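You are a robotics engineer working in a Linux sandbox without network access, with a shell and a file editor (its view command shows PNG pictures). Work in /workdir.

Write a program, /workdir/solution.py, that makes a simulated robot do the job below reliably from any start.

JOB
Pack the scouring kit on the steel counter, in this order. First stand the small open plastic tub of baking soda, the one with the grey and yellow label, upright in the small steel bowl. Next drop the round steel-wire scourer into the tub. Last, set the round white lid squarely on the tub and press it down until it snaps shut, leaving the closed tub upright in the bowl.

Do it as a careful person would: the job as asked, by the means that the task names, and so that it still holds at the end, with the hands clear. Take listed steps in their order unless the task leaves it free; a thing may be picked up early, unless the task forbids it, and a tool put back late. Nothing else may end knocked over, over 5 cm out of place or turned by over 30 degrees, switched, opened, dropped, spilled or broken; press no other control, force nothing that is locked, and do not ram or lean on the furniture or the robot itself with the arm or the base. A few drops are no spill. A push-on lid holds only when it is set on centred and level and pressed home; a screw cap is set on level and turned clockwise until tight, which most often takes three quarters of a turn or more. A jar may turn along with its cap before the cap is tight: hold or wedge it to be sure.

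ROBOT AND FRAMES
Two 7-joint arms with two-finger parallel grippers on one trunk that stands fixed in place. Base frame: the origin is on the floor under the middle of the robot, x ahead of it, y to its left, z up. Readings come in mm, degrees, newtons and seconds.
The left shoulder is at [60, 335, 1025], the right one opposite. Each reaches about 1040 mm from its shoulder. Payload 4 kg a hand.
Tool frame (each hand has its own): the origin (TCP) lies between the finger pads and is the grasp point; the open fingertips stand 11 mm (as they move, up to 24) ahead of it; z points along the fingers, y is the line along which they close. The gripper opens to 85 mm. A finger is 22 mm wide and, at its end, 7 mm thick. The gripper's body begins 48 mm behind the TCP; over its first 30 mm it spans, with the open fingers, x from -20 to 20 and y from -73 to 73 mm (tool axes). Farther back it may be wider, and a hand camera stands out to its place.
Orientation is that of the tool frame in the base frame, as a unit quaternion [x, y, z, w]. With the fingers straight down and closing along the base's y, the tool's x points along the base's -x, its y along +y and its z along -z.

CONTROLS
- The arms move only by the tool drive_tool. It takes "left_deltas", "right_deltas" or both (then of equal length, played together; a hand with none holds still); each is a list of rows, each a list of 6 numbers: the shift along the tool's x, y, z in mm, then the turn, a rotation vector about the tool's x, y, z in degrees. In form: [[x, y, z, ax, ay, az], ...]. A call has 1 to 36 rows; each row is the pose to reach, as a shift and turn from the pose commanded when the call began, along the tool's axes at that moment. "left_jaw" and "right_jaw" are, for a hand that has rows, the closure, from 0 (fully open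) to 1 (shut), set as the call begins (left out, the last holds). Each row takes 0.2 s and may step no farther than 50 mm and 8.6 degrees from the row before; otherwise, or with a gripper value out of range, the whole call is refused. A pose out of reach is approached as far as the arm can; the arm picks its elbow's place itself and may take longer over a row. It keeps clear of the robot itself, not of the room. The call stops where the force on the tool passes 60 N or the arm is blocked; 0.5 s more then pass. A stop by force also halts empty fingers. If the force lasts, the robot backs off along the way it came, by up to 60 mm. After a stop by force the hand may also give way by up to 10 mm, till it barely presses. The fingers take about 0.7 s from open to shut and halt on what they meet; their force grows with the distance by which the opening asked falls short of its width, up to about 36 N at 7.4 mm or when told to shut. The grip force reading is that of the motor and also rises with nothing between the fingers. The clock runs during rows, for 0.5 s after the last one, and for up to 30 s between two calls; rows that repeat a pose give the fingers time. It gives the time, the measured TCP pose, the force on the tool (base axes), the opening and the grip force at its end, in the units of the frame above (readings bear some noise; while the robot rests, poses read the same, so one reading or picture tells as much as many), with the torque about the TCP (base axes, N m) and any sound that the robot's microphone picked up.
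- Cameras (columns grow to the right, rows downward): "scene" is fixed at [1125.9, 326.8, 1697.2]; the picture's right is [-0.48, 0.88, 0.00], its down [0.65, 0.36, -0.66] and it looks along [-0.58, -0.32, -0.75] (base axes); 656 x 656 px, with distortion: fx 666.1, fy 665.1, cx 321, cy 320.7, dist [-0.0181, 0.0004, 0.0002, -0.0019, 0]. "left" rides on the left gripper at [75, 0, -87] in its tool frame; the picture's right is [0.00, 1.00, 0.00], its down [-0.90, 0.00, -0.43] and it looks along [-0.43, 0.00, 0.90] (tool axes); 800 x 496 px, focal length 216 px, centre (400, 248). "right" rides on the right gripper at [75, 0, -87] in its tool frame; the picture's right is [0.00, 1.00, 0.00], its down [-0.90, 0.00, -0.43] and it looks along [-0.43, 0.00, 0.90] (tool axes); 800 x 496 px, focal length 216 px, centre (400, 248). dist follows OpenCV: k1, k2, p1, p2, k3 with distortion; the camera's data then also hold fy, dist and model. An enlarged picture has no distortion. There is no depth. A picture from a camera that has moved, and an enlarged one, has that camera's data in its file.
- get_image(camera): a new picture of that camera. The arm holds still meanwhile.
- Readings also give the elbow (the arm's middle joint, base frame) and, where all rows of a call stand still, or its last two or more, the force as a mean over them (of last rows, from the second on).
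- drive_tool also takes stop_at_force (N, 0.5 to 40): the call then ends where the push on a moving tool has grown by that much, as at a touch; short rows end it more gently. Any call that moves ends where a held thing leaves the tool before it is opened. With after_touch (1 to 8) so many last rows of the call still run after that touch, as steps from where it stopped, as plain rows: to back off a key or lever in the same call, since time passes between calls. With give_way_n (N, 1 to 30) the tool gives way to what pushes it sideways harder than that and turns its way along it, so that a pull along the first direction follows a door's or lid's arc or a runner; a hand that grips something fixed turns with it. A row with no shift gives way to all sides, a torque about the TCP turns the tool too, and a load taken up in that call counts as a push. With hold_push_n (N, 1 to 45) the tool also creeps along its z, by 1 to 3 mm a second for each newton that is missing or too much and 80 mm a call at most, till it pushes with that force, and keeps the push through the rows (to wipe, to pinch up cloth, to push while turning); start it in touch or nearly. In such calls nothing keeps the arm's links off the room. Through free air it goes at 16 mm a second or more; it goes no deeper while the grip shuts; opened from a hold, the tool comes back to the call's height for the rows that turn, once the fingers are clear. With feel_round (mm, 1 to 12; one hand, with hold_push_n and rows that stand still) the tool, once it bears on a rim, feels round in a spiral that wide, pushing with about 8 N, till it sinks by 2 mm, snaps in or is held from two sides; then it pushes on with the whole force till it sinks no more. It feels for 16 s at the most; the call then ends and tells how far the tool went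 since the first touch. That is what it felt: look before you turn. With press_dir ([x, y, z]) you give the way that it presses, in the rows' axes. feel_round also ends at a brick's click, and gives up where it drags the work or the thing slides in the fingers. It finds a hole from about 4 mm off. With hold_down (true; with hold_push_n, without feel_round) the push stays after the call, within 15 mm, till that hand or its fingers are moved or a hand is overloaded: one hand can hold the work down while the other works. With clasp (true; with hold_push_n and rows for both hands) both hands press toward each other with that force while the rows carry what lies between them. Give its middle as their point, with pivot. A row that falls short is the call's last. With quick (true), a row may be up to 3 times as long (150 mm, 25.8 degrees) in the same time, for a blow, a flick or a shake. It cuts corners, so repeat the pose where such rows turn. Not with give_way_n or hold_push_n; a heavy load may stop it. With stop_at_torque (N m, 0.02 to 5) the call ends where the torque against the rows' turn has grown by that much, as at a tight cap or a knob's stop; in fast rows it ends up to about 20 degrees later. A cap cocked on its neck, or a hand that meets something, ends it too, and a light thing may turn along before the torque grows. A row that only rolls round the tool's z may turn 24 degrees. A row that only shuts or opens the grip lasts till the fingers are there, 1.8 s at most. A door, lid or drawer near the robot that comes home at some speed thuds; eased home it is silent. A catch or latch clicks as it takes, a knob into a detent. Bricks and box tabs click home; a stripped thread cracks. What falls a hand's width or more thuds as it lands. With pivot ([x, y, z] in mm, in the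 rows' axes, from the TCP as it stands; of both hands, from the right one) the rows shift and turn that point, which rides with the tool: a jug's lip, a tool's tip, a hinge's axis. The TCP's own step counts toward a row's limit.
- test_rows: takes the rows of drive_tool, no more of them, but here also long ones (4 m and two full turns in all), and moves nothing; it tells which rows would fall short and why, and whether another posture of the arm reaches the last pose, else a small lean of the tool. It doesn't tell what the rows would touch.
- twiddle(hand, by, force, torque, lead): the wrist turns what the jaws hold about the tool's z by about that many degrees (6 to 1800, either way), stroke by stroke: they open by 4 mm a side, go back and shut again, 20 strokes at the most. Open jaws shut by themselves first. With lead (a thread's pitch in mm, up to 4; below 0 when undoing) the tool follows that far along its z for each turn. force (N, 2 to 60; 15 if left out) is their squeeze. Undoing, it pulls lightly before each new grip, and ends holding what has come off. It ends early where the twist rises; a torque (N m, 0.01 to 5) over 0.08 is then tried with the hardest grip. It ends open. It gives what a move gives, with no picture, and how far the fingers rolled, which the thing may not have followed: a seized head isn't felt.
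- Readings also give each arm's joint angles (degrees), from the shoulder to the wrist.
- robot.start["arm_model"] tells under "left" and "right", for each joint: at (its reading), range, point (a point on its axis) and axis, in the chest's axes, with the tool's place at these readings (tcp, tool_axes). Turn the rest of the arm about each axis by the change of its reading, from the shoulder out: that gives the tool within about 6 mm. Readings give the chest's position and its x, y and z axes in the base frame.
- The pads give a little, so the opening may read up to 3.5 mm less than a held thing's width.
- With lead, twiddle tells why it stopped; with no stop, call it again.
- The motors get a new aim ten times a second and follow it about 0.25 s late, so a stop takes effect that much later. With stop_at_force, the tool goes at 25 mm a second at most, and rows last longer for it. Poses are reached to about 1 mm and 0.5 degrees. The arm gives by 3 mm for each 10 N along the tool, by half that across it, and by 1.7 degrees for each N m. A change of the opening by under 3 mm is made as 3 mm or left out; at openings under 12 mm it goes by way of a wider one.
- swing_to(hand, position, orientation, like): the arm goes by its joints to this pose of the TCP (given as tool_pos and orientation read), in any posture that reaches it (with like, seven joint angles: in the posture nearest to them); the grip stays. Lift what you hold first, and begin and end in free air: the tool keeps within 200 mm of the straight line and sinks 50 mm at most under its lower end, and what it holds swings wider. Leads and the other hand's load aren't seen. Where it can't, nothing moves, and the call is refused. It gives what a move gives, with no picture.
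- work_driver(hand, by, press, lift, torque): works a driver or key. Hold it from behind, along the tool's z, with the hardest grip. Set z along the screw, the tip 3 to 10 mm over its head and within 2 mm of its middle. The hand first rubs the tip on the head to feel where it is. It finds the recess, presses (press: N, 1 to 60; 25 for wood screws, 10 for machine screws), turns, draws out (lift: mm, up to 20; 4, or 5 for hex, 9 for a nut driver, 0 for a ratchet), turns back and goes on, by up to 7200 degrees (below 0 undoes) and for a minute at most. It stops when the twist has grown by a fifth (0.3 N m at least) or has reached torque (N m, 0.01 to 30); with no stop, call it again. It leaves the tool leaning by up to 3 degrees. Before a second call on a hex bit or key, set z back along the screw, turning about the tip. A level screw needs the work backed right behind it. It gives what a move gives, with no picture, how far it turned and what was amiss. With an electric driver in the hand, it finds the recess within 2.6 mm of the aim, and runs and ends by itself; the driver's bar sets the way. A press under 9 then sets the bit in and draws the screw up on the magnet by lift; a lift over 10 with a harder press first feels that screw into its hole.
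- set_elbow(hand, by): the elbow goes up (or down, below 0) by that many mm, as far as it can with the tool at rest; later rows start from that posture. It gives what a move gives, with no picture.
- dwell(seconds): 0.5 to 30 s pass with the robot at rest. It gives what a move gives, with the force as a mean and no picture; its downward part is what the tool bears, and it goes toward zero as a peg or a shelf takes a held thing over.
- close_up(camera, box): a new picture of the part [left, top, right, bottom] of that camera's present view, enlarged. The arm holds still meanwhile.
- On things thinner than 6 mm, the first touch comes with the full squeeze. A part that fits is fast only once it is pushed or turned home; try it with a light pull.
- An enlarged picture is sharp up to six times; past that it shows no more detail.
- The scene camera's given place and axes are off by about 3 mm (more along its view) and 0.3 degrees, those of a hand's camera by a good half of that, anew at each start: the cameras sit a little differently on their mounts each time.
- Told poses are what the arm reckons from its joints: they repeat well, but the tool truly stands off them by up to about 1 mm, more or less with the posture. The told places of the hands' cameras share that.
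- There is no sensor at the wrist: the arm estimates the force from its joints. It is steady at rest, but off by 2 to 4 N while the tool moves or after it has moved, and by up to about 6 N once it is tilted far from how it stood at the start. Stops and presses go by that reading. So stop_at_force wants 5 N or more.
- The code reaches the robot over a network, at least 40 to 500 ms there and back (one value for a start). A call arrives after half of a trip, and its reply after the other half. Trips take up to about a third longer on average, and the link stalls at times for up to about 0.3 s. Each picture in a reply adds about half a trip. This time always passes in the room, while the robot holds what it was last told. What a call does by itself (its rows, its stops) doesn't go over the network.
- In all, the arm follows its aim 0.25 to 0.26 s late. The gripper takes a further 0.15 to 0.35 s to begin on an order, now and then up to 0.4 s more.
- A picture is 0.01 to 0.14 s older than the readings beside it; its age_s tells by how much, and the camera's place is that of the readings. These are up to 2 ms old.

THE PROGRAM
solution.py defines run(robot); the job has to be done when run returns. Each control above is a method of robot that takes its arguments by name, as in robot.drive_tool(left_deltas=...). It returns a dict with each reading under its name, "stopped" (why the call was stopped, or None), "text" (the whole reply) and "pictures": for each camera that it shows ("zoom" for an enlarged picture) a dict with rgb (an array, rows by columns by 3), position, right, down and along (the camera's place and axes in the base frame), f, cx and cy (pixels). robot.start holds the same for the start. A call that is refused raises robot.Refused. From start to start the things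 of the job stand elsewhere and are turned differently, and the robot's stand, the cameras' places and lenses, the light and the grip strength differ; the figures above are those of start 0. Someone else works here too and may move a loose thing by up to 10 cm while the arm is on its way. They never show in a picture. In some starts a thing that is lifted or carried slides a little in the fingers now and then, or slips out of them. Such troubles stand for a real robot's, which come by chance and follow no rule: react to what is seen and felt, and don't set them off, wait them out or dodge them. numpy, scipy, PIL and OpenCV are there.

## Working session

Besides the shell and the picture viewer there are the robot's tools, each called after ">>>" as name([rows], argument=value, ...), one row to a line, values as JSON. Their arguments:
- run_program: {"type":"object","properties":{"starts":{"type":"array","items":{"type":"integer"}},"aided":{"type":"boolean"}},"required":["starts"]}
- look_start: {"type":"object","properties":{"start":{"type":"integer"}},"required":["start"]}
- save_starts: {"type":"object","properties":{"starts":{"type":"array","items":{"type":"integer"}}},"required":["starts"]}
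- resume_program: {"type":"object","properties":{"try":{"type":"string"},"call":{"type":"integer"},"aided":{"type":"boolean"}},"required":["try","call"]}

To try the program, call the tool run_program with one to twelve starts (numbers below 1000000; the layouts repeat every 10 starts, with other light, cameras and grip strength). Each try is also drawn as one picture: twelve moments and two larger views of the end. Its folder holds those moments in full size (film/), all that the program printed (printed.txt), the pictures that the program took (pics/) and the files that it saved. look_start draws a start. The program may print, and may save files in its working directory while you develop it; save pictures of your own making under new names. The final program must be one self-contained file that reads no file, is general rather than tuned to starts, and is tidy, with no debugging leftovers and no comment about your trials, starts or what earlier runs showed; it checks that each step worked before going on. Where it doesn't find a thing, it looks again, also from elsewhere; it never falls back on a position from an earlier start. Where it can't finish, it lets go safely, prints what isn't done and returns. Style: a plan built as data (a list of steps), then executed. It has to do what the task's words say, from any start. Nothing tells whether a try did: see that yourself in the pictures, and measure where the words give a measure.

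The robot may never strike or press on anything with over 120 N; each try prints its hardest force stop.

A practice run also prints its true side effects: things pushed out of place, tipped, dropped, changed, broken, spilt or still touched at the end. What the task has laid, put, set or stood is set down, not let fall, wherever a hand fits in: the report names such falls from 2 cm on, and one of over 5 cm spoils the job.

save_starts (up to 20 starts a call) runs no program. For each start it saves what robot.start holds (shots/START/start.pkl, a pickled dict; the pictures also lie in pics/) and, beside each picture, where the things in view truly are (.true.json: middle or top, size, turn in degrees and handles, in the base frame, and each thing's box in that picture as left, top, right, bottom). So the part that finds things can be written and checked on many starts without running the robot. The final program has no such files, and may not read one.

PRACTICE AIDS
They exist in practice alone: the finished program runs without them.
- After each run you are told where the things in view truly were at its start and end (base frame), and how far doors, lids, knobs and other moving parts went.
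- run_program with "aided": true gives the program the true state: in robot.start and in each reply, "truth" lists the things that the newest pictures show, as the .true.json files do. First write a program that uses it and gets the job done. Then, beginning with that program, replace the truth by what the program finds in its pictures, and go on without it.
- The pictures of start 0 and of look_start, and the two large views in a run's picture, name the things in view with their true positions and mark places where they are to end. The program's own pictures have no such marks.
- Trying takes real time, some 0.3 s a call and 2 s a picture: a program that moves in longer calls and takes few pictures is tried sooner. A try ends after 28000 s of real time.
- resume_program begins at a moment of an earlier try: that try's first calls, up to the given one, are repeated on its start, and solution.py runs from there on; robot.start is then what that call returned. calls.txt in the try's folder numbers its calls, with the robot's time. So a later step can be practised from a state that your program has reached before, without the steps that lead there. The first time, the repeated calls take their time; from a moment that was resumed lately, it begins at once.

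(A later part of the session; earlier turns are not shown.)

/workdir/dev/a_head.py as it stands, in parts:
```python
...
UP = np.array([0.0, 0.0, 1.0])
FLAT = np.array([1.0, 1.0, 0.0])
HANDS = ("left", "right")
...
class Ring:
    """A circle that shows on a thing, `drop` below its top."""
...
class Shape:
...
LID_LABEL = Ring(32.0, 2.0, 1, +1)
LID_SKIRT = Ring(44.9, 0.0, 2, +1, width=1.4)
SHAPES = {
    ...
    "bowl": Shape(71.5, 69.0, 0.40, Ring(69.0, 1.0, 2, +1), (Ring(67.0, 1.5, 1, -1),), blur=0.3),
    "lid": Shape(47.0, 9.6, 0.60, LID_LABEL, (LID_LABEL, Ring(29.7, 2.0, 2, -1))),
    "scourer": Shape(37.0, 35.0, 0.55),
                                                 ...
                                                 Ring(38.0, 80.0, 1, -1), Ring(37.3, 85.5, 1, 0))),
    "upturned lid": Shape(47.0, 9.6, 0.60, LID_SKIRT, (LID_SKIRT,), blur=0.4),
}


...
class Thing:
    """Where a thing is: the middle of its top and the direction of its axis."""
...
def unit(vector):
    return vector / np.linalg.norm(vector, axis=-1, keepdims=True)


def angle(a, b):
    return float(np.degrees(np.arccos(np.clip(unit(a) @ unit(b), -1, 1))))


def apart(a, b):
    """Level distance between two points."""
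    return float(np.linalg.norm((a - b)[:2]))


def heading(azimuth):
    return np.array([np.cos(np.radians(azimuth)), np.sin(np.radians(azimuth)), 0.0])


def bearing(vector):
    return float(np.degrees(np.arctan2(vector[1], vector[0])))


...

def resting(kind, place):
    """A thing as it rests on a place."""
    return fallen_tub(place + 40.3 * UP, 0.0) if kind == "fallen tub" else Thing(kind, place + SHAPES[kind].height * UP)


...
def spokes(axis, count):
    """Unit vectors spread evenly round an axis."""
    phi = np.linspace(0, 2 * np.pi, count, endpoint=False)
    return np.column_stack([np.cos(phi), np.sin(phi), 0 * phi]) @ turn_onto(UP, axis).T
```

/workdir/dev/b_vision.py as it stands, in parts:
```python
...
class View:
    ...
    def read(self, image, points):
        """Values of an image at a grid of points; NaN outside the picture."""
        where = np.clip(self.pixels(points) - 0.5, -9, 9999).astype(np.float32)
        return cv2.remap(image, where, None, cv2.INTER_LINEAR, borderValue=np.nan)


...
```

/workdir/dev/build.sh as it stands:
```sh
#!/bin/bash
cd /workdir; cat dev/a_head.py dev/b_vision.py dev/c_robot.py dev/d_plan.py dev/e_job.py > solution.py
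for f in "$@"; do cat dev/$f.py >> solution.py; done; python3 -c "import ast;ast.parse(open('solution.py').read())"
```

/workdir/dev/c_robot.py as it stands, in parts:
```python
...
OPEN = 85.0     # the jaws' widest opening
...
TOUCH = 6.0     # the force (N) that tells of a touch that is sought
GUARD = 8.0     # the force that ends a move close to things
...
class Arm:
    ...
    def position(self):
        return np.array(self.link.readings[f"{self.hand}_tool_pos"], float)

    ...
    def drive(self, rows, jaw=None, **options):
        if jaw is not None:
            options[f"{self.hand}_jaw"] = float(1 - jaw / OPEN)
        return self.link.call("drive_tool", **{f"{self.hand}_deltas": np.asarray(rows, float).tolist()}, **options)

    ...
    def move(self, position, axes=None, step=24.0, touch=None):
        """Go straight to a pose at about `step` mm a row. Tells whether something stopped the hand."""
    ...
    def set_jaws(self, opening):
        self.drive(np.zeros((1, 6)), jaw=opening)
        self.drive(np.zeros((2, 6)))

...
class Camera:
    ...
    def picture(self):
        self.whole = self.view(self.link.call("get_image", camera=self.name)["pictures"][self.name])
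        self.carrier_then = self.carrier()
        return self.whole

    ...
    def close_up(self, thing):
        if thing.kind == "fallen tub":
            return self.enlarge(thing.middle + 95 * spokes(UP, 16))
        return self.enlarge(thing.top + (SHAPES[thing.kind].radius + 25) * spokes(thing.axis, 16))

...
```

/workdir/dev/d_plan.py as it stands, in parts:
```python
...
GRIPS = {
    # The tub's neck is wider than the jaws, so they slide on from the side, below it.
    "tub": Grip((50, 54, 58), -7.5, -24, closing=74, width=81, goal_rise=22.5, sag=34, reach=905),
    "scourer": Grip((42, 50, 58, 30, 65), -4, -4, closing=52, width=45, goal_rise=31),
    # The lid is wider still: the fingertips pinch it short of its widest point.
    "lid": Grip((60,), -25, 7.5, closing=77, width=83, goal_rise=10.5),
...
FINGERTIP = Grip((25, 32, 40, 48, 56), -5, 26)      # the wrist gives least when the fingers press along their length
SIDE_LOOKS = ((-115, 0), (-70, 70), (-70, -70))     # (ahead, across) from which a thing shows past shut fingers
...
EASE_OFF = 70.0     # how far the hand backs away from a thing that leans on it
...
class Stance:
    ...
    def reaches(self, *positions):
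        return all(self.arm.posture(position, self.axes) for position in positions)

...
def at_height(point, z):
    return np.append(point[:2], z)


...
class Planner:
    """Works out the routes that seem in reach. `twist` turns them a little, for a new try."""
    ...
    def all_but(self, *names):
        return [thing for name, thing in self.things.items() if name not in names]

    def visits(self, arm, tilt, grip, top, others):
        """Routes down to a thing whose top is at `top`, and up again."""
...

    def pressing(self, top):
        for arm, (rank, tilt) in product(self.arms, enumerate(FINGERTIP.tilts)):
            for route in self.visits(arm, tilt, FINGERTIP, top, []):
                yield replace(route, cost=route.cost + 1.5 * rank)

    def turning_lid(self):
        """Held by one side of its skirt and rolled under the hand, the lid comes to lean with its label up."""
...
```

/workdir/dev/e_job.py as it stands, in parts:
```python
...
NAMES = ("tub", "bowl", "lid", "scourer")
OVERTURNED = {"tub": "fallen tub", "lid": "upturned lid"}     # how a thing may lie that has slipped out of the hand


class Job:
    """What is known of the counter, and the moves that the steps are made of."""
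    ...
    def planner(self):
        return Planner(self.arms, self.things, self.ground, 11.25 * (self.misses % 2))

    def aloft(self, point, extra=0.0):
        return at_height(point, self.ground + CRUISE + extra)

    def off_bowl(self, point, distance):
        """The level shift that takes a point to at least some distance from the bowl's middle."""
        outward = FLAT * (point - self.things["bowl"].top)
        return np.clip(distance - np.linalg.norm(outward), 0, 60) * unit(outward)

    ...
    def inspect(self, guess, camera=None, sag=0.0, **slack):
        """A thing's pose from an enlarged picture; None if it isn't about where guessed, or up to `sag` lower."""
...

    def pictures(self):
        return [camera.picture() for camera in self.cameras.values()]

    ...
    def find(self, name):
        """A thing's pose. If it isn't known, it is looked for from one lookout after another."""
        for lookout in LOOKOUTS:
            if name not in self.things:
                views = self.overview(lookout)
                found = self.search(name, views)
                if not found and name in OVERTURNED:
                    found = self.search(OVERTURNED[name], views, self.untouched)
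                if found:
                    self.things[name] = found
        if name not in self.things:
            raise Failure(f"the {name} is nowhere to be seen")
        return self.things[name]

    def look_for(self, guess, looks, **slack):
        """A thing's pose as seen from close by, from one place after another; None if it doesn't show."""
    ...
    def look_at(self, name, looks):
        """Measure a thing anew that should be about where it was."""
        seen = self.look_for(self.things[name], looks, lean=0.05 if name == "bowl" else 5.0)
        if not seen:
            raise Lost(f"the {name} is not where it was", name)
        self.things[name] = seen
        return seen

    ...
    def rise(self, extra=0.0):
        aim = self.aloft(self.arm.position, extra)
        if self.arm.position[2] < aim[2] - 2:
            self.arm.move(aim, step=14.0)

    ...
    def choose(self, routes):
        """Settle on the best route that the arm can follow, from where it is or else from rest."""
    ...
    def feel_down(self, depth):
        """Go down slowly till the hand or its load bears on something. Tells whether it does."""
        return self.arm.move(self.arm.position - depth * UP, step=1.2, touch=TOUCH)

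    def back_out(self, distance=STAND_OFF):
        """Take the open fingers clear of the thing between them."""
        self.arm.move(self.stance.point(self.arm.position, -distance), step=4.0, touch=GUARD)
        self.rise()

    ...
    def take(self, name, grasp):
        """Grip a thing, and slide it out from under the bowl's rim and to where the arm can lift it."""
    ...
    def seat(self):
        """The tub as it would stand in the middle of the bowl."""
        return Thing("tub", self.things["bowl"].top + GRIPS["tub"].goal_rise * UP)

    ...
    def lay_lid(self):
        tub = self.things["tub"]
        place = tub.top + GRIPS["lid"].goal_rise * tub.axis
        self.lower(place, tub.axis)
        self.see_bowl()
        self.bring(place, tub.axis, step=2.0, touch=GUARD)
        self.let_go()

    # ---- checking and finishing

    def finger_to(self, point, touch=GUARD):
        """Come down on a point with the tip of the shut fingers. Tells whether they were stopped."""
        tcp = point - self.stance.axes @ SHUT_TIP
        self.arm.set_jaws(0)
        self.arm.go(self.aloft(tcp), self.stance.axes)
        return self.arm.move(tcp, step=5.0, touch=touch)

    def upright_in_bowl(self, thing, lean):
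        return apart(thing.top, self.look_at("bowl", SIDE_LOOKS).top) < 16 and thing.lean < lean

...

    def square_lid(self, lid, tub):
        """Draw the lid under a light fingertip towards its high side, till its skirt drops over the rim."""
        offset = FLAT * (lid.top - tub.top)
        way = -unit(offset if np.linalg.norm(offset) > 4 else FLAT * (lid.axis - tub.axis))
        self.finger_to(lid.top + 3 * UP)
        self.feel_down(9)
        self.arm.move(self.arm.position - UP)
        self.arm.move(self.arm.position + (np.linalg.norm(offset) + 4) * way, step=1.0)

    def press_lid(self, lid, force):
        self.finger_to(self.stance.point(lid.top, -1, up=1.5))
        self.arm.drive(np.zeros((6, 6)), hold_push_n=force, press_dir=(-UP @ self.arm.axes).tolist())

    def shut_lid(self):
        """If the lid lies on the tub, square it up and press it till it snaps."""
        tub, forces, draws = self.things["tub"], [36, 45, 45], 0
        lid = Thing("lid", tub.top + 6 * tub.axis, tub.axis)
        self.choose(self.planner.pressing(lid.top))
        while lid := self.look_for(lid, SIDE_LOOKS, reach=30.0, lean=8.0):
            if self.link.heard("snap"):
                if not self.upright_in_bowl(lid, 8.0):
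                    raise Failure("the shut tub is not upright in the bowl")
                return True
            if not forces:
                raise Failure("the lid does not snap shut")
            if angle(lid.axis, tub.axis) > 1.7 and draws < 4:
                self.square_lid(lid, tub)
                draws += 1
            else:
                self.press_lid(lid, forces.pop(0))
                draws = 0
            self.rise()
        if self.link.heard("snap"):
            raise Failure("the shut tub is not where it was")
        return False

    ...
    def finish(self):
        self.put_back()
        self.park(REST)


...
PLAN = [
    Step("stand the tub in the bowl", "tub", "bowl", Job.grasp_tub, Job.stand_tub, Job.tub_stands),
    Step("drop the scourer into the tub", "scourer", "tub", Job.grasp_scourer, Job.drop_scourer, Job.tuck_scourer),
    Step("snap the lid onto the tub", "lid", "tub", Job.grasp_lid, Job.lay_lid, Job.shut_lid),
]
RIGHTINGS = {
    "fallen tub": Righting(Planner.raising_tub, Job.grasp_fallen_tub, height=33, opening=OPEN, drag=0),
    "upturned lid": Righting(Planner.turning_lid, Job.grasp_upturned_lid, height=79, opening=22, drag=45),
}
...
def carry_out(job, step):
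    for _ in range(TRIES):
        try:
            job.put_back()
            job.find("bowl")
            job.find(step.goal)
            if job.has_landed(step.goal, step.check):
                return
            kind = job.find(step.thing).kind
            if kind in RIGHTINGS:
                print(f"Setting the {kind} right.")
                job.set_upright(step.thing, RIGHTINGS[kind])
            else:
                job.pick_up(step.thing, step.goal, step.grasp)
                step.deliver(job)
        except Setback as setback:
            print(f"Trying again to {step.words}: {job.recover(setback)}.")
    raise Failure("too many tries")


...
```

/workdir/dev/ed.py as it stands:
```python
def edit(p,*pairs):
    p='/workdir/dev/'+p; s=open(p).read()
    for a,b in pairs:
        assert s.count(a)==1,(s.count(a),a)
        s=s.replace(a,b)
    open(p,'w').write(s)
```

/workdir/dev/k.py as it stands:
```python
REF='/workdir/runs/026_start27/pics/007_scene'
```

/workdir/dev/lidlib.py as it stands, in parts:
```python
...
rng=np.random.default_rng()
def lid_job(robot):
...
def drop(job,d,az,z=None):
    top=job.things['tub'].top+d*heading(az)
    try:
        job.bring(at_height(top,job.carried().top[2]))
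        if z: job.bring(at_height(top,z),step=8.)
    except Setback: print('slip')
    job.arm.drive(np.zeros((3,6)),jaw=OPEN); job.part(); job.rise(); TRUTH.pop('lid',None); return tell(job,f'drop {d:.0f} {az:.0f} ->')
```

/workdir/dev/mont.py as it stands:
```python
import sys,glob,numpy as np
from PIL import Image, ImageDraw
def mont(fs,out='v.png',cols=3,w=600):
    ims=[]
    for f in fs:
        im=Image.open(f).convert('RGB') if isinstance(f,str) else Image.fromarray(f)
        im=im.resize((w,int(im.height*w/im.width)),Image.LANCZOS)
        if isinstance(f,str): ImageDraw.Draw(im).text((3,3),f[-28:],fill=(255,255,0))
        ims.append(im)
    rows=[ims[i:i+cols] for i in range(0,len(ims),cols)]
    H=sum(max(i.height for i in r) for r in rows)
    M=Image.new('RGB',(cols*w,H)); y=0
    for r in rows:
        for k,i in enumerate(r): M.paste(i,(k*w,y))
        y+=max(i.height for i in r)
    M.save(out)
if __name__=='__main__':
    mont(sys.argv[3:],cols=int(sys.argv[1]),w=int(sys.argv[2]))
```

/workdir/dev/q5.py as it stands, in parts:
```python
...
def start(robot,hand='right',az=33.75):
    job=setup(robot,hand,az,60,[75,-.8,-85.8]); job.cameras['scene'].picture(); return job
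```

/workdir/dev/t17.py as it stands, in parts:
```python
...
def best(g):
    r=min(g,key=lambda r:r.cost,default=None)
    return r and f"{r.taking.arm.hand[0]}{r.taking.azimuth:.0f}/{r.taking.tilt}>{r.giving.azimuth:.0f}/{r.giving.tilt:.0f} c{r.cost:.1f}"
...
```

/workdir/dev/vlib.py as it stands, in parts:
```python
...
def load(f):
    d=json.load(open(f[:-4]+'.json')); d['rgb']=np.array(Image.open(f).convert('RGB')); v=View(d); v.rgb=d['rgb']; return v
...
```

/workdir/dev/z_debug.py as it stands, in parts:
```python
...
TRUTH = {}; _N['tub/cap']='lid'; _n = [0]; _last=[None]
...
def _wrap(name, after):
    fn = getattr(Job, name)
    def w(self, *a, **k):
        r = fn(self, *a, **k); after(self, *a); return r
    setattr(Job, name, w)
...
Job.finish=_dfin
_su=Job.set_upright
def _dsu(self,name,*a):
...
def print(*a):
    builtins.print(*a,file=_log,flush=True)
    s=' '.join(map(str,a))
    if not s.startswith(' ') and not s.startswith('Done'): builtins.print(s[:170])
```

```bash
cd /workdir/dev && mkdir -p old2 && cp a_head.py b_vision.py c_robot.py d_plan.py e_job.py old2/ && python3 - <<'E'
exec(open('/workdir/dev/ed.py').read())
edit('a_head.py',
('''LID_SKIRT = Ring(''','''LID_LINE = Ring(29.7, 2.0, 2, -1)
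LID_SKIRT = Ring('''),
('(LID_LABEL, Ring(29.7, 2.0, 2, -1))),','(LID_LABEL, LID_LINE)),'),
('''(LID_SKIRT,), blur=0.4),
''','''(LID_SKIRT,), blur=0.4),
    "leaning lid": Shape(47.0, 9.6, 0.55, None, (LID_LABEL, LID_LINE)),
'''),
('''def resting(kind, place):''','''def leaning_lid(bowl, outward):
    """The lid on its edge against one side of the bowl, label out."""
    return Thing("leaning lid", bowl.top + 85 * outward - 22 * UP, unit(outward + 0.43 * UP))


def resting(kind, place):'''),
)
edit('d_plan.py',
('''    def pressing(self, top):
        for arm, (rank, tilt) in product(self.arms, enumerate(FINGERTIP.tilts)):
            for route in self.visits(arm, tilt, FINGERTIP, top, []):
                yield replace(route, cost=route.cost + 1.5 * rank)
''','''    def touching(self, point, others=()):
        for arm, (rank, tilt) in product(self.arms, enumerate(FINGERTIP.tilts)):
            for route in self.visits(arm, tilt, FINGERTIP, point, others):
                yield replace(route, cost=route.cost + 1.5 * rank)

    def clearing(self):
        """The shift, not towards the bowl, that a flat lid needs for the hand to have room. Mostly it is nil."""
        top, grip, others = self.things["lid"].top, GRIPS["lid"], self.all_but("lid")

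        def cost(shift):
            routes = (route for arm in self.arms for route in self.visits(arm, *grip.tilts, grip, top + shift, others))
            return min((route.cost for route in routes), default=1e3) + 4 * shift.any() + np.linalg.norm(shift) / 50

        ways = [way for way in spokes(UP, 12) if way @ unit(top - self.things["bowl"].top) > -0.05]
        return min([0 * UP] + [length * way for length, way in product((60, 110, 160), ways)], key=cost)
'''),
)
edit('e_job.py',
('''OVERTURNED = {"tub": "fallen tub", "lid": "upturned lid"}     # how a thing may lie that has slipped out of the hand
''','''OVERTURNED = {"tub": "fallen tub", "lid": "upturned lid"}     # how a thing may lie that has slipped out of the hand
'''),
('''    def pictures(self):''','''    def search_round_bowl(self):
        """Look for the lid on its edge against the bowl, with the camera that faces each side best."""
        for outward in spokes(UP, 12):
            guess = leaning_lid(self.things["bowl"], outward)
            camera = min(self.cameras.values(), key=lambda camera: angle(camera.whole.eye - guess.top, guess.axis))
            found = self.inspect(guess, camera, reach=24.0, lean=60.0)
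            if found:
                return found
        return None

    def pictures(self):'''),
('''                if not found and name in OVERTURNED:
''','''                if not found and name == "lid":
                    found = self.search_round_bowl()
                if not found and name in OVERTURNED:
'''),
('''    # ---- checking and finishing

''','''    # ---- working with a fingertip

'''),
('''    def upright_in_bowl(self''','''    def drag(self, point, shift):
        """Draw what lies at a point along under a light fingertip."""
        self.finger_to(point + 3 * UP)
        self.feel_down(14)
        self.arm.move(self.arm.position - UP)
        self.arm.move(self.arm.position + shift, step=1.0)

    def draw_lid_clear(self, shift):
        lid = self.things.pop("lid")
        point = lid.top + 20 * unit(FLAT * (lid.top - self.things["bowl"].top))
        self.choose(route for route in self.planner.touching(point, self.things.values())
                    if route.giving.reaches(point + shift + FINGERTIP.up * UP))
        self.look_for(lid, SIDE_LOOKS)
        self.drag(point, shift)

    def topple_lid(self):
        """Hook the top edge of a lid that leans on the bowl, and tip it over outwards."""
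        lid = self.things.pop("lid")
        self.choose(self.planner.touching(lid.top + 40 * UP))
        bowl = self.look_at("bowl", SIDE_LOOKS)
        outward = unit(FLAT * (lid.top - bowl.top))
        self.finger_to(bowl.top + 58 * outward + 24 * UP)
        self.feel_down(10)
        self.arm.move(self.arm.position + 55 * outward + 9 * UP, step=2.0, touch=2 * GUARD)

    def square_lid(self, lid, tub):
        """Bring the lid to where its skirt drops over the rim: from far off by its low edge, else by its top."""
        self.look_at("bowl", SIDE_LOOKS)
        rim = self.seat().top + (tub.top - tub.middle) * FLAT
        offset = apart(lid.top, rim)
        way = -unit(FLAT * (lid.top - rim if offset > 4 else lid.axis - tub.axis))
        if offset < 18:
            self.drag(lid.top, (offset + 4) * way)
        else:
            self.finger_to(self.stance.point(rim - (offset + 70) * way, -5, up=-17))
            self.arm.move(self.arm.position + (offset + 3) * way, step=1.5, touch=GUARD)

    def press_lid(self, lid, force):
        self.finger_to(self.stance.point(lid.top, -1, up=1.5))
        self.arm.drive(np.zeros((6, 6)), hold_push_n=force, press_dir=(-UP @ self.arm.axes).tolist())

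    # ---- checking and finishing

    def upright_in_bowl(self'''),
('''    def square_lid(self, lid, tub):
        """Draw the lid under a light fingertip towards its high side, till its skirt drops over the rim."""
        offset = FLAT * (lid.top - tub.top)
        way = -unit(offset if np.linalg.norm(offset) > 4 else FLAT * (lid.axis - tub.axis))
        self.finger_to(lid.top + 3 * UP)
        self.feel_down(9)
        self.arm.move(self.arm.position - UP)
        self.arm.move(self.arm.position + (np.linalg.norm(offset) + 4) * way, step=1.0)

    def press_lid(self, lid, force):
        self.finger_to(self.stance.point(lid.top, -1, up=1.5))
        self.arm.drive(np.zeros((6, 6)), hold_push_n=force, press_dir=(-UP @ self.arm.axes).tolist())

''',''),
('''        lid = Thing("lid", tub.top + 6 * tub.axis, tub.axis)
        self.choose(self.planner.pressing(lid.top))
        while lid := self.look_for(lid, SIDE_LOOKS, reach=30.0, lean=8.0):
''','''        laid = Thing("lid", tub.top + 6 * tub.axis, tub.axis)
        self.choose(self.planner.touching(laid.top))
        while lid := self.look_for(laid, SIDE_LOOKS, reach=30.0, lean=8.0):
'''),
('''            kind = job.find(step.thing).kind
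            if kind in RIGHTINGS:
''','''            kind = job.find(step.thing).kind
            if kind == "leaning lid":
                print("Tipping the lid off the bowl.")
                job.topple_lid()
            elif step.thing == "lid" and (shift := job.planner.clearing()).any():
                print("Drawing the lid into the open.")
                job.draw_lid_clear(shift)
            elif kind in RIGHTINGS:
'''),
)
edit('z_debug.py',("_su=Job.set_upright","""def _after(tag):
    def f(s,*a): s.rise(); s.pictures(); print(tag,*a,T2('lid'),T2('bowl'))
    return f
def T2(k): return k in TRUTH and (TRUTH[k]['centre'],TRUTH[k].get('tilt'))
_wrap('topple_lid',_after('toppled')); _wrap('draw_lid_clear',_after('drawn'))
_su=Job.set_upright"""))
E
cat > q15.py <<'E'
def run(robot):
    job=lid_job(robot); DROP(job)
    try: carry_out(job,PLAN[2]); print('DONE')
    except Failure as f: print('FAILED',f)
    job.finish()
E
echo "def DROP(job): drop(job,92,job.stance.azimuth+180+rng.uniform(-35,35),884.)" > k.py
cd ..; dev/build.sh z_debug qlib lidlib k q15; cat > dev/t21.py <<'E'
exec(''.join(open(f'/workdir/dev/{f}.py').read() for f in 'a_head b_vision c_robot d_plan'.split()))
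import time
class L: readings={'chest position':[0,0,1025.]}
arms=[Arm(L,h) for h in HANDS]
LAY=[((787,-154),(851,103),(667,-2),(675,300)),((802,-23),(534,158),(649,-311),(600,334)),((797,-9),(808,171),(540,-329),(539,300)),((654,-219),(810,90),(670,-90),(513,200)),((693,85),(865,295),(824,-186),(685,250)),((620,0),(763,-36),(762,-475),(668,200)),((968,-35),(771,132),(814,-54),(744,300)),((827,-165),(798,170),(741,-327),(624,300)),((712,-172),(762,263),(421,-304),(518,250)),((731,-91),(928,161),(853,-106),(639,250))]
def P(b,l):
    p=np.array([*b,804.]); return Planner(arms,{'bowl':resting('bowl',p),'tub':resting('tub',p+6*UP),'lid':resting('lid',np.array([*l,804.]))},804.,0)
t=time.time(); print([P(l[1],l[3]).clearing().round().tolist() for l in LAY],time.time()-t)
for b in ((534,158),(800,170),(865,295)):
    for r in (110,155):
        print(b,r,*[(lambda s:f'{np.linalg.norm(s):3.0f}@{bearing(s):4.0f}')(P(b,(np.array([*b,0])+r*heading(az))[:2]).clearing()) for az in range(0,360,30)])
E
python3 dev/t21.py
```

```text
[[0.0, 0.0, 0.0], [0.0, 0.0, 0.0], [0.0, 0.0, 0.0], [0.0, 0.0, 0.0], [0.0, 0.0, 0.0], [0.0, 0.0, 0.0], [0.0, 0.0, 0.0], [0.0, 0.0, 0.0], [0.0, 0.0, 0.0], [0.0, 0.0, 0.0]] 2.4783873558044434
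(534, 158) 110 110@ -60 110@  30   0@   0   0@   0   0@   0   0@   0  60@ 180   0@   0   0@   0   0@   0   0@   0   0@   0
(534, 158) 155   0@   0   0@   0   0@   0   0@   0   0@   0   0@   0   0@   0   0@   0   0@   0   0@   0   0@   0   0@   0
(800, 170) 110 110@  60 110@  60  60@ 120   0@   0   0@   0   0@   0   0@   0   0@   0   0@   0   0@   0  60@-120  60@ -90
(800, 170) 155 110@ -90  60@ 120   0@   0   0@   0   0@   0   0@   0   0@   0   0@   0   0@   0   0@   0   0@   0  60@-120
(865, 295) 110 160@  90 110@  90  60@ 120   0@   0   0@   0   0@   0   0@   0   0@   0   0@   0   0@   0  60@-120 110@-120
(865, 295) 155 160@  90 110@  90   0@   0   0@   0   0@   0   0@   0   0@   0   0@   0   0@   0   0@   0  60@-120 110@ -90
```

```bash
cd /workdir/dev && python3 - <<'E'
exec(open('/workdir/dev/ed.py').read())
edit('e_job.py',
('''        lid = self.things.pop("lid")
        point = lid.top + 20 * unit(FLAT * (lid.top - self.things["bowl"].top))
        self.choose(route for route in self.planner.touching(point, self.things.values())
                    if route.giving.reaches(point + shift + FINGERTIP.up * UP))
        self.look_for(lid, SIDE_LOOKS)
        self.drag(point, shift)
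''','''        top = self.things["lid"].top
        outward = 20 * unit(FLAT * (top - self.things["bowl"].top))
        self.choose(route for route in self.planner.touching(top + outward, self.planner.all_but("lid"))
                    if route.giving.reaches(top + outward + shift + FINGERTIP.up * UP))
        self.look_at("lid", SIDE_LOOKS)
        self.drag(self.things.pop("lid").top + outward, shift)
'''))
E
cd ..; dev/build.sh z_debug qlib lidlib k q15
```

```text
(no output)
```

>>> resume_program(try="049_start53", call=109, aided=true)

```text
start 53: the program ran to its end; ended at 501 s after 245 calls; force stops 0; side effects: none; picture: runs/070_start53/film.png
truly, at the start (base frame, mm): baking soda tub middle [654.0, -219.0, 847.0], turned -14.0 degrees; small steel bowl middle [810.0, 90.0, 839.0], turned -25.0 degrees; steel scourer middle [670.0, -90.0, 822.0], turned 31.0 degrees; lid middle [513.0, 200.0, 809.0], turned -90.0 degrees
truly, at the end (base frame, mm): baking soda tub middle [805.0, 91.0, 853.0], turned 8.0 degrees; small steel bowl middle [805.0, 91.0, 839.0], turned -25.0 degrees; steel scourer middle [802.0, 91.0, 850.0]
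drop 92 230 -> r 81 az -128 ([754.0, 28.0, 849.0], 66) ([804.0, 92.0, 853.0], 0)
Tipping the lid off the bowl.
toppled ([736.0, 7.0, 851.0], 100) ([804.0, 92.0, 839.0], 0)
Setting the upturned lid right.
righted [846.0, -74.0, 809.0] 180
Setting the upturned lid right.
righted [852.0, -90.0, 809.0] 0
pinch 82.5 18.3 47.0 11.25
DONE
END snap True ('tub', [805.0, 91.0, 853.0], 1) ('bowl', [805.0, 91.0, 839.0], 0) ('lid', [805.0, 92.0, 895.0], 1)
```

>>> resume_program(try="049_start54", call=108, aided=true)

```text
start 54: the program ran to its end; ended at 466 s after 187 calls; force stops 0; side effects: none; picture: runs/071_start54/film.png
truly, at the start (base frame, mm): baking soda tub middle [693.0, 85.0, 847.0], turned -143.0 degrees; small steel bowl middle [865.0, 295.0, 839.0], turned -118.0 degrees; steel scourer middle [824.0, -186.0, 822.0], turned -128.0 degrees; lid middle [685.0, 250.0, 809.0], turned -90.0 degrees
truly, at the end (base frame, mm): baking soda tub middle [860.0, 296.0, 853.0], turned -141.0 degrees; small steel bowl middle [860.0, 296.0, 839.0], turned -117.0 degrees; steel scourer middle [860.0, 297.0, 870.0]
drop 92 167 -> r 81 az 166 ([780.0, 316.0, 848.0], 64) ([859.0, 296.0, 853.0], 1)
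Tipping the lid off the bowl.
toppled ([707.0, 330.0, 809.0], 180) ([859.0, 296.0, 839.0], 0)
Setting the upturned lid right.
righted [693.0, 356.0, 809.0] 0
squared: off [ 1.3 -2.   6. ] tilt [ 0.3 -3.5]
DONE
END snap True ('tub', [860.0, 296.0, 853.0], 1) ('bowl', [860.0, 296.0, 839.0], 0) ('lid', [860.0, 296.0, 895.0], 1)
```

```bash
cd /workdir; grep -v "see \(lid\|leaning lid\|upturned lid\) 0\.[0-3]" runs/070_start53/log.txt | cut -c1-140 | head -70; grep "leaning lid 0\.[4-9]\|leaning lid 1" runs/071_start54/log.txt | cut -c1-140
```

```text
drop 92 230 -> r 81 az -128 ([754.0, 28.0, 849.0], 66) ([804.0, 92.0, 853.0], 0)
 [17] route left [-11.2  25.    0. ] [-11.2  25.    0. ] cost 0.2 ground 803.5
   [19] see lid 0.50 [783.4  96.  939.4] lean [-0.4  0.3] err [29.4 68.  90.4] tilt 66 
   [21] see lid 0.57 [790.5  76.2 939.5] lean [-1.1 -1.9] err [36.5 48.2 90.5] tilt 66 
   [23] see lid 0.51 [797.9 111.8 939.4] lean [-0.2  0.4] err [43.9 83.8 90.4] tilt 66 
   [49] see leaning lid 1.00 [753.7  30.2 845.9] lean [-25.1 -14.4] err [-0.3  2.2 -3.1] tilt 66 
Tipping the lid off the bowl.
 [52] route right [33.8 25.   0. ] [33.8 25.   0. ] cost 0.3 ground 803.5
   [55] see bowl 0.88 [803.2  90.8 839.6] lean [0. 0.] err [-0.8 -1.2  0.6] tilt 0 
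toppled ([736.0, 7.0, 851.0], 100) ([804.0, 92.0, 839.0], 0)
   [96] see upturned lid 1.00 [708.7 -31.2 809.7] lean [-0.  0.] err [-27.3 -38.2 -41.3] tilt 100 
Setting the upturned lid right.
 [99] route right [33.8 62.   0. ] [  33.8   76.  -128. ] cost 0.3 ground 803.5
   [103] see upturned lid 1.00 [710.2 -31.7 811.2] lean [0. 0.] err [-25.8 -38.7 -39.8] tilt 100 
   [106] see upturned lid 0.86 [710.6 -31.4 809.8] lean [0. 0.] err [-25.4 -38.4 -41.2] tilt 100 
  2.8 24.7 23.0 33.75
righted [846.0, -74.0, 809.0] 180
   [153] see upturned lid 1.00 [843.6 -74.3 809.7] lean [-0. -0.] err [-2.4 -0.3  0.7] tilt 180 
Setting the upturned lid right.
 [156] route right [11.2 62.   0. ] [  11.2   76.  -128. ] cost 0.2 ground 803.5
   [160] see upturned lid 0.80 [845.2 -74.3 810.7] lean [ 0. -0.] err [-0.8 -0.3  1.7] tilt 180 
   [163] see upturned lid 0.78 [845.5 -73.8 809.9] lean [ 0. -0.] err [-0.5  0.2  0.9] tilt 180 
  4.1 25.6 9.0 11.25
righted [852.0, -90.0, 809.0] 0
   [187] see lid 1.00 [853.6 -88.4 806.4] lean [0. 0.] err [ 1.6  1.6 -2.6] tilt 0 
 [190] route right [11.2 60.   0. ] [33.8 60.   0. ] cost 0.7 ground 803.5
   [194] see tub 1.09 [803.1  90.9 854.4] lean [0.4 0.6] err [-0.9 -1.1  1.4] tilt 0 
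   [196] see lid 1.00 [852.7 -89.8 808. ] lean [0.  0.1] err [ 0.7  0.2 -1. ] tilt 0 
   [199] see lid 1.00 [852.5 -89.7 808.4] lean [0. 0.] err [ 0.5  0.3 -0.6] tilt 0 
   [201] see lid 1.00 [852.8 -89.6 808.5] lean [0. 0.] err [ 0.8  0.4 -0.5] tilt 0 
pinch 82.5 18.3 47.0 11.25
  85.3 26.6 47.0 11.25
   [215] see lid 1.00 [865.2 -86.8 956.8] lean [-0.   0.1] err [ 0.2  0.2 -0.2] tilt 0 
     load [25.   0.1 -7.7] w 85.3 gf 27.3
   [217] see lid 1.00 [803.9  92.2 956.3] lean [0.4 0.6] err [-0.1  0.2 -0.7] tilt 1 
     load [24.9  0.2 -8. ] w 85.3 gf 26.6
   [219] see lid 1.00 [803.4  91.4 916.8] lean [0.4 0.7] err [ 0.4  0.4 -0.2] tilt 1 
     load [25.  -0.1 -7.9] w 85.3 gf 27.2
   see_bowl
   [220] see bowl 0.39 [803.9  91.5 837.7] lean [0. 0.] err [-0.1 -0.5 -1.3] tilt 0 
     let go w 85.3
 [230] route left [-11.2  25.    0. ] [-11.2  25.    0. ] cost 0.2 ground 803.7
   [232] see lid 1.00 [804.1  92.  893.8] lean [0.  0.4] err [ 0.1  0.  -2.2] tilt 0 
   [237] stop [805.7, 91.1, 924.7] F [-5.7, 1.9, 30.0] w 0.0 20.3 None snap
 pressed 36 tip off [ 2.8 -1.3 -0.7]
   [240] see lid 1.00 [805.6  91.3 892.8] lean [0.6 0.1] err [ 0.6 -0.7 -2.2] tilt 1 
   [242] see bowl 1.00 [803.5  91.4 839.2] lean [0. 0.] err [-1.5  0.4  0.2] tilt 0 
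DONE
END snap True ('tub', [805.0, 91.0, 853.0], 1) ('bowl', [805.0, 91.0, 839.0], 0) ('lid', [805.0, 92.0, 895.0], 1)
   [45] see leaning lid 1.00 [780.9 316.2 844.3] lean 168 err [ 0.9  0.2 -3.7] tilt 64 
```

```bash
cd /workdir && cat > dev/q16.py <<'E'
def run(robot):
    import json; from PIL import Image
    job=Job(robot); job.ground=803.5; job.cameras['left'].mount=np.array([76.6,-1.8,-87.6]); job.cameras['right'].mount=np.array([74.3,2.2,-86.2]); job.pictures()
    job.things={'bowl':Thing('bowl',np.array([804,92,873.2])),'tub':Thing('tub',np.array([804,92,895.5])),'lid':Thing('upturned lid',np.array(TRUTH['lid']['centre'])+4.8*UP)}
    def say(tag):
        job.cameras['scene'].picture(); job.cameras['scene'].close_up(Thing('fallen tub',job.arm.position+20*UP)); c=np.array(TRUTH['lid']['centre']); B=np.array([heading(job.stance.azimuth),heading(job.stance.azimuth-90),UP])
        print(tag,'tcp z',round(job.arm.position[2]-804),'lid',B@(c-job.arm.position),'z',c[2]-804,TRUTH['lid']['tilt'],'w',job.arm.width,job.link.readings[job.arm.hand+'_contact_force'])
    self=job; righting=RIGHTINGS['upturned lid']; job.misses=int(rng.integers(2))
    rs=sorted(job.planner.turning_lid(),key=lambda r:r.cost)[:6]; self.choose([rs[rng.integers(len(rs))]]); print('route',job.arm.hand,job.route.giving.azimuth,job.route.giving.roll)
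    self.arm.set_jaws(OPEN); self.take('lid', righting.grasp); say('gripped')
    self.arm.move(self.aloft(self.arm.position), step=14.0); say('lifted')
    self.stance = self.route.giving
    spot = self.stance.point(self.source.middle, righting.drag)
    self.arm.move(self.aloft(spot + self.off_bowl(spot, 150)), self.stance.axes); say('turned')
    self.arm.move(at_height(self.arm.position, self.ground + righting.height), step=2.0, touch=TOUCH); say('low')
    self.arm.set_jaws(righting.opening); say('open')
    self.back_out(EASE_OFF); say('end')
E
dev/build.sh z_debug qlib lidlib q16; sed -n '203,208p' runs/070_start53/calls.txt
```

```text
203 259.8 s close_up
204 260.3 s close_up
205 260.9 s close_up
206 264.2 s swing_to
207 267.1 s swing_to
208 267.1 s test_rows
```

>>> resume_program(try="070_start53", call=205, aided=true)

```text
start 53: the program crashed; ended at 261 s after 3 calls; force stops 0; side effects: none; picture: runs/072_start53/film.png
truly, at the start (base frame, mm): baking soda tub middle [654.0, -219.0, 847.0], turned -14.0 degrees; small steel bowl middle [810.0, 90.0, 839.0], turned -25.0 degrees; steel scourer middle [670.0, -90.0, 822.0], turned 31.0 degrees; lid middle [513.0, 200.0, 809.0], turned -90.0 degrees
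truly, at the end (base frame, mm): baking soda tub middle [804.0, 92.0, 853.0], turned 8.0 degrees; small steel bowl middle [804.0, 92.0, 839.0], turned -25.0 degrees; steel scourer middle [802.0, 91.0, 850.0]
Traceback (most recent call last):
  File "solution.py", line 1541, in run
    job.things={'bowl':Thing('bowl',np.array([804,92,873.2])),'tub':Thing('tub',np.array([804,92,895.5])),'lid':Thing('upturned lid',np.array(TRUTH['lid']['centre'])+4.8*UP)}
                                                                                                                                              ~~~~~^^^^^^^
KeyError: 'lid'
```

>>> resume_program(try="070_start53", call=205, aided=true)

```text
start 53: the program crashed; ended at 261 s after 3 calls; force stops 0; side effects: none; picture: runs/073_start53/film.png
truly, at the start (base frame, mm): baking soda tub middle [654.0, -219.0, 847.0], turned -14.0 degrees; small steel bowl middle [810.0, 90.0, 839.0], turned -25.0 degrees; steel scourer middle [670.0, -90.0, 822.0], turned 31.0 degrees; lid middle [513.0, 200.0, 809.0], turned -90.0 degrees
truly, at the end (base frame, mm): baking soda tub middle [804.0, 92.0, 853.0], turned 8.0 degrees; small steel bowl middle [804.0, 92.0, 839.0], turned -25.0 degrees; steel scourer middle [802.0, 91.0, 850.0]
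Traceback (most recent call last):
  File "solution.py", line 1541, in run
    job.things={'bowl':Thing('bowl',np.array([804,92,873.2])),'tub':Thing('tub',np.array([804,92,895.5])),'lid':Thing('upturned lid',np.array(TRUTH['lid']['centre'])+4.8*UP)}
                                                                                                                                              ~~~~~^^^^^^^
KeyError: 'lid'
```

```bash
cd /workdir && python3 - <<'E'
exec(open('/workdir/dev/ed.py').read())
edit('q16.py',("np.array(TRUTH['lid']['centre'])+4.8*UP","np.array([710.,-31,813.6])"),
("        job.cameras['scene'].picture(); job.cameras['scene'].close_up(Thing('fallen tub',job.arm.position+20*UP)); c=","        TRUTH.pop('lid',0); job.cameras['scene'].picture(); job.cameras['scene'].close_up(Thing('fallen tub',job.arm.position+20*UP))\n        if 'lid' not in TRUTH: job.camera.picture()\n        if 'lid' not in TRUTH: return print(tag,'unseen')\n        c="))
E
dev/build.sh z_debug qlib lidlib q16
```

```text
(no output)
```

>>> resume_program(try="070_start53", call=205, aided=true)

```text
start 53: the program ran to its end; ended at 324 s after 41 calls; force stops 0; side effects: none; picture: runs/074_start53/film.png
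truly, at the start (base frame, mm): baking soda tub middle [654.0, -219.0, 847.0], turned -14.0 degrees; small steel bowl middle [810.0, 90.0, 839.0], turned -25.0 degrees; steel scourer middle [670.0, -90.0, 822.0], turned 31.0 degrees; lid middle [513.0, 200.0, 809.0], turned -90.0 degrees
truly, at the end (base frame, mm): baking soda tub middle [804.0, 92.0, 853.0], turned 8.0 degrees; small steel bowl middle [804.0, 92.0, 839.0], turned -25.0 degrees; steel scourer middle [802.0, 91.0, 850.0]; lid middle [712.0, -75.0, 809.0], turned 63.0 degrees
route right 22.5 -128
gripped tcp z 25 lid [ 12.5 -45.  -19.3] z 6.0 179 w 4.1 [-0.7, -2.4, 2.9]
lifted tcp z 162 lid [ 12.7 -45.7 -18.9] z 143.0 179 w 4.1 [-1.2, -2.3, -2.2]
turned tcp z 164 lid [ 12.9  36.4 -33.1] z 131.0 67 w 4.1 [-1.0, -3.3, -3.0]
low tcp z 79 lid [ 13.1  36.3 -32.9] z 46.0 67 w 4.1 [-2.2, -2.3, -1.8]
open tcp z 79 lid [ 16.2  34.3 -33.8] z 45.0 68 w 22.0 [-2.0, -2.3, -1.6]
end tcp z 165 lid [  33.    20.1 -160.4] z 5.0 0 w 22.0 [-1.5, -3.5, -3.1]
```

>>> resume_program(try="070_start53", call=205, aided=true)

```text
start 53: the program ran to its end; ended at 325 s after 41 calls; force stops 0; side effects: none; picture: runs/075_start53/film.png
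truly, at the start (base frame, mm): baking soda tub middle [654.0, -219.0, 847.0], turned -14.0 degrees; small steel bowl middle [810.0, 90.0, 839.0], turned -25.0 degrees; steel scourer middle [670.0, -90.0, 822.0], turned 31.0 degrees; lid middle [513.0, 200.0, 809.0], turned -90.0 degrees
truly, at the end (base frame, mm): baking soda tub middle [804.0, 92.0, 853.0], turned 8.0 degrees; small steel bowl middle [804.0, 92.0, 839.0], turned -25.0 degrees; steel scourer middle [802.0, 91.0, 850.0]; lid middle [699.0, -76.0, 809.0], turned 71.0 degrees
route right 22.5 -128
gripped tcp z 26 lid [ 14.7 -45.1 -20. ] z 6.0 179 w 3.6 [-1.4, -2.9, -1.1]
lifted tcp z 165 lid [ 14.5 -44.9 -20.8] z 144.0 179 w 3.6 [-1.0, -2.7, -2.1]
turned tcp z 163 lid [ 14.9  36.9 -33.4] z 130.0 66 w 3.6 [-1.1, -3.5, -3.9]
low tcp z 79 lid [ 15.4  36.3 -33.8] z 45.0 66 w 3.6 [-1.9, -3.4, -1.5]
open tcp z 79 lid [ 14.5  36.  -33.8] z 45.0 65 w 22.0 [-2.0, -3.4, -1.4]
end tcp z 165 lid [  21.9   15.1 -160. ] z 5.0 0 w 22.0 [-0.2, -4.3, -2.2]
```

```bash
cd /workdir && python3 dev/mont.py 4 380 $(ls runs/074_start53/pics/*zoom.png | tail -4) && grep -n "joint" -m3 runs/074_start53/printed.txt; python3 - <<'E'
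import pickle,glob
d=pickle.load(open(sorted(glob.glob('/workdir/shots/*/start.pkl'))[0],'rb'))
print([j['range'] for j in (d['arm_model']['right']['joints'] if 'joints' in d['arm_model']['right'] else d['arm_model']['right'])])
E
```

```text
Traceback (most recent call last):
  File "<stdin>", line 3, in <module>
TypeError: string indices must be integers, not 'str'
```

View /workdir/v.png

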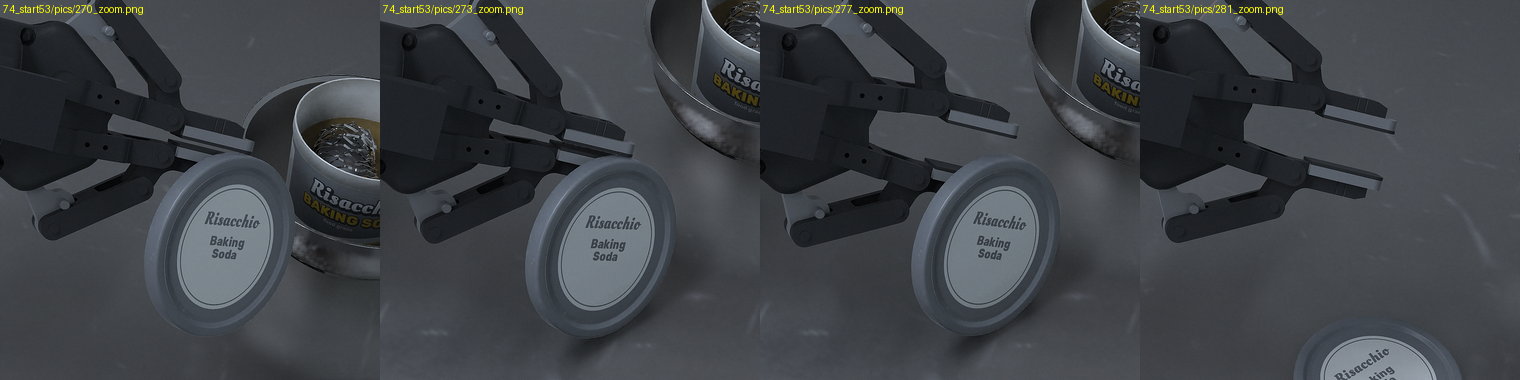

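```bash
cd /workdir && cat > dev/k.py <<'E'
def DROP(job):
    az=bearing(job.source.top-job.things['tub'].top)+rng.uniform(-25,25)
    drop(job,*((rng.uniform(18,34),rng.uniform(0,360)) if MODE==0 else (rng.uniform(38,80),az) if MODE==1 else (rng.uniform(38,110),az+180)))
MODE=0
E
dev/build.sh z_debug qlib lidlib k q15
```

```text
(no output)
```

>>> resume_program(try="049_start53", call=109, aided=true)

```text
start 53: the program ran to its end; ended at 770 s after 669 calls; force stops 0; side effects: none; picture: runs/076_start53/film.png
truly, at the start (base frame, mm): baking soda tub middle [654.0, -219.0, 847.0], turned -14.0 degrees; small steel bowl middle [810.0, 90.0, 839.0], turned -25.0 degrees; steel scourer middle [670.0, -90.0, 822.0], turned 31.0 degrees; lid middle [513.0, 200.0, 809.0], turned -90.0 degrees
truly, at the end (base frame, mm): baking soda tub middle [805.0, 91.0, 853.0], turned 8.0 degrees; small steel bowl middle [805.0, 91.0, 839.0], turned -25.0 degrees; steel scourer middle [802.0, 91.0, 850.0]
drop 24 38 -> r 82 az 40 ([867.0, 145.0, 848.0], 63) ([804.0, 92.0, 853.0], 0)
Drawing the lid into the open.
Trying again to snap the lid onto the tub: the lid is not where it was.
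Drawing the lid into the open.
Trying again to snap the lid onto the tub: the lid is not where it was.
Drawing the lid into the open.
Trying again to snap the lid onto the tub: the lid is not where it was.
Drawing the lid into the open.
Trying again to snap the lid onto the tub: the lid is not where it was.
Drawing the lid into the open.
Trying again to snap the lid onto the tub: the lid is not where it was.
Tipping the lid off the bowl.
toppled ([917.0, 199.0, 809.0], 180) ([804.0, 92.0, 839.0], 0)
Setting the upturned lid right.
righted [913.0, 214.0, 809.0] 0
pinch 77.1 0.5 -100.0 -33.75
pinch 77.6 0.1 -99.0 -33.75
Trying again to snap the lid onto the tub: the lid was not gripped.
DONE
END snap True ('tub', [805.0, 91.0, 853.0], 1) ('bowl', [805.0, 91.0, 839.0], 0) ('lid', [805.0, 92.0, 895.0], 1)
```

>>> resume_program(try="049_start53", call=109, aided=true)

```text
start 53: the program ran to its end; ended at 413 s after 180 calls; force stops 0; side effects: none; picture: runs/077_start53/film.png
truly, at the start (base frame, mm): baking soda tub middle [654.0, -219.0, 847.0], turned -14.0 degrees; small steel bowl middle [810.0, 90.0, 839.0], turned -25.0 degrees; steel scourer middle [670.0, -90.0, 822.0], turned 31.0 degrees; lid middle [513.0, 200.0, 809.0], turned -90.0 degrees
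truly, at the end (base frame, mm): baking soda tub middle [805.0, 92.0, 853.0], turned 8.0 degrees; small steel bowl middle [805.0, 91.0, 839.0], turned -25.0 degrees; steel scourer middle [802.0, 91.0, 850.0]
drop 31 287 -> r 81 az -70 ([831.0, 16.0, 849.0], 67) ([804.0, 92.0, 853.0], 0)
Tipping the lid off the bowl.
toppled ([849.0, -57.0, 809.0], 180) ([804.0, 92.0, 839.0], 0)
Setting the upturned lid right.
righted [828.0, -84.0, 809.0] 0
DONE
END snap True ('tub', [805.0, 92.0, 853.0], 1) ('bowl', [805.0, 91.0, 839.0], 0) ('lid', [805.0, 92.0, 895.0], 1)
```

>>> resume_program(try="049_start54", call=108, aided=true)

```text
start 54: the program ran to its end; ended at 304 s after 146 calls; force stops 0; side effects: none; picture: runs/078_start54/film.png
truly, at the start (base frame, mm): baking soda tub middle [693.0, 85.0, 847.0], turned -143.0 degrees; small steel bowl middle [865.0, 295.0, 839.0], turned -118.0 degrees; steel scourer middle [824.0, -186.0, 822.0], turned -128.0 degrees; lid middle [685.0, 250.0, 809.0], turned -90.0 degrees
truly, at the end (base frame, mm): baking soda tub middle [859.0, 296.0, 853.0], turned -141.0 degrees; small steel bowl middle [859.0, 296.0, 839.0], turned -118.0 degrees; steel scourer middle [859.0, 297.0, 870.0]
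drop 23 51 -> r 80 az 44 ([916.0, 352.0, 850.0], 68) ([859.0, 296.0, 853.0], 1)
FAILED the lid is nowhere to be seen
END snap False ('tub', [859.0, 296.0, 853.0], 1) ('bowl', [859.0, 296.0, 839.0], 0) ('lid', [916.0, 352.0, 850.0], 68)
```

>>> resume_program(try="049_start54", call=108, aided=true)

```text
start 54: the program ran to its end; ended at 381 s after 234 calls; force stops 0; side effects: none; picture: runs/079_start54/film.png
truly, at the start (base frame, mm): baking soda tub middle [693.0, 85.0, 847.0], turned -143.0 degrees; small steel bowl middle [865.0, 295.0, 839.0], turned -118.0 degrees; steel scourer middle [824.0, -186.0, 822.0], turned -128.0 degrees; lid middle [685.0, 250.0, 809.0], turned -90.0 degrees
truly, at the end (base frame, mm): baking soda tub middle [859.0, 296.0, 853.0], turned -141.0 degrees; small steel bowl middle [859.0, 296.0, 839.0], turned -118.0 degrees; steel scourer middle [859.0, 297.0, 870.0]
drop 20 196 -> r 23 az -162 ([837.0, 289.0, 898.0], 10) ([859.0, 296.0, 853.0], 1)
Drawing the lid into the open.
Trying again to snap the lid onto the tub: the lid is not where it was.
FAILED the lid is nowhere to be seen
END snap False ('tub', [859.0, 296.0, 853.0], 1) ('bowl', [859.0, 296.0, 839.0], 0) ('lid', [837.0, 289.0, 898.0], 10)
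```

>>> resume_program(try="049_start55", call=109, aided=true)

```text
start 55: the program ran to its end; ended at 368 s after 146 calls; force stops 0; side effects: none; picture: runs/080_start55/film.png
truly, at the start (base frame, mm): baking soda tub middle [620.0, 0.0, 847.0], turned -171.0 degrees; small steel bowl middle [763.0, -36.0, 839.0], turned -91.0 degrees; steel scourer middle [762.0, -475.0, 822.0], turned 82.0 degrees
truly, at the end (base frame, mm): baking soda tub middle [759.0, -35.0, 853.0], turned -174.0 degrees; small steel bowl middle [759.0, -35.0, 839.0], turned -93.0 degrees; steel scourer middle [759.0, -35.0, 855.0]
drop 22 315 -> r 33 az -31 ([787.0, -52.0, 897.0], 12) ([759.0, -35.0, 853.0], 1)
FAILED the lid is nowhere to be seen
END snap False ('tub', [759.0, -35.0, 853.0], 1) ('bowl', [759.0, -35.0, 839.0], 0) ('lid', [787.0, -52.0, 897.0], 12)
```

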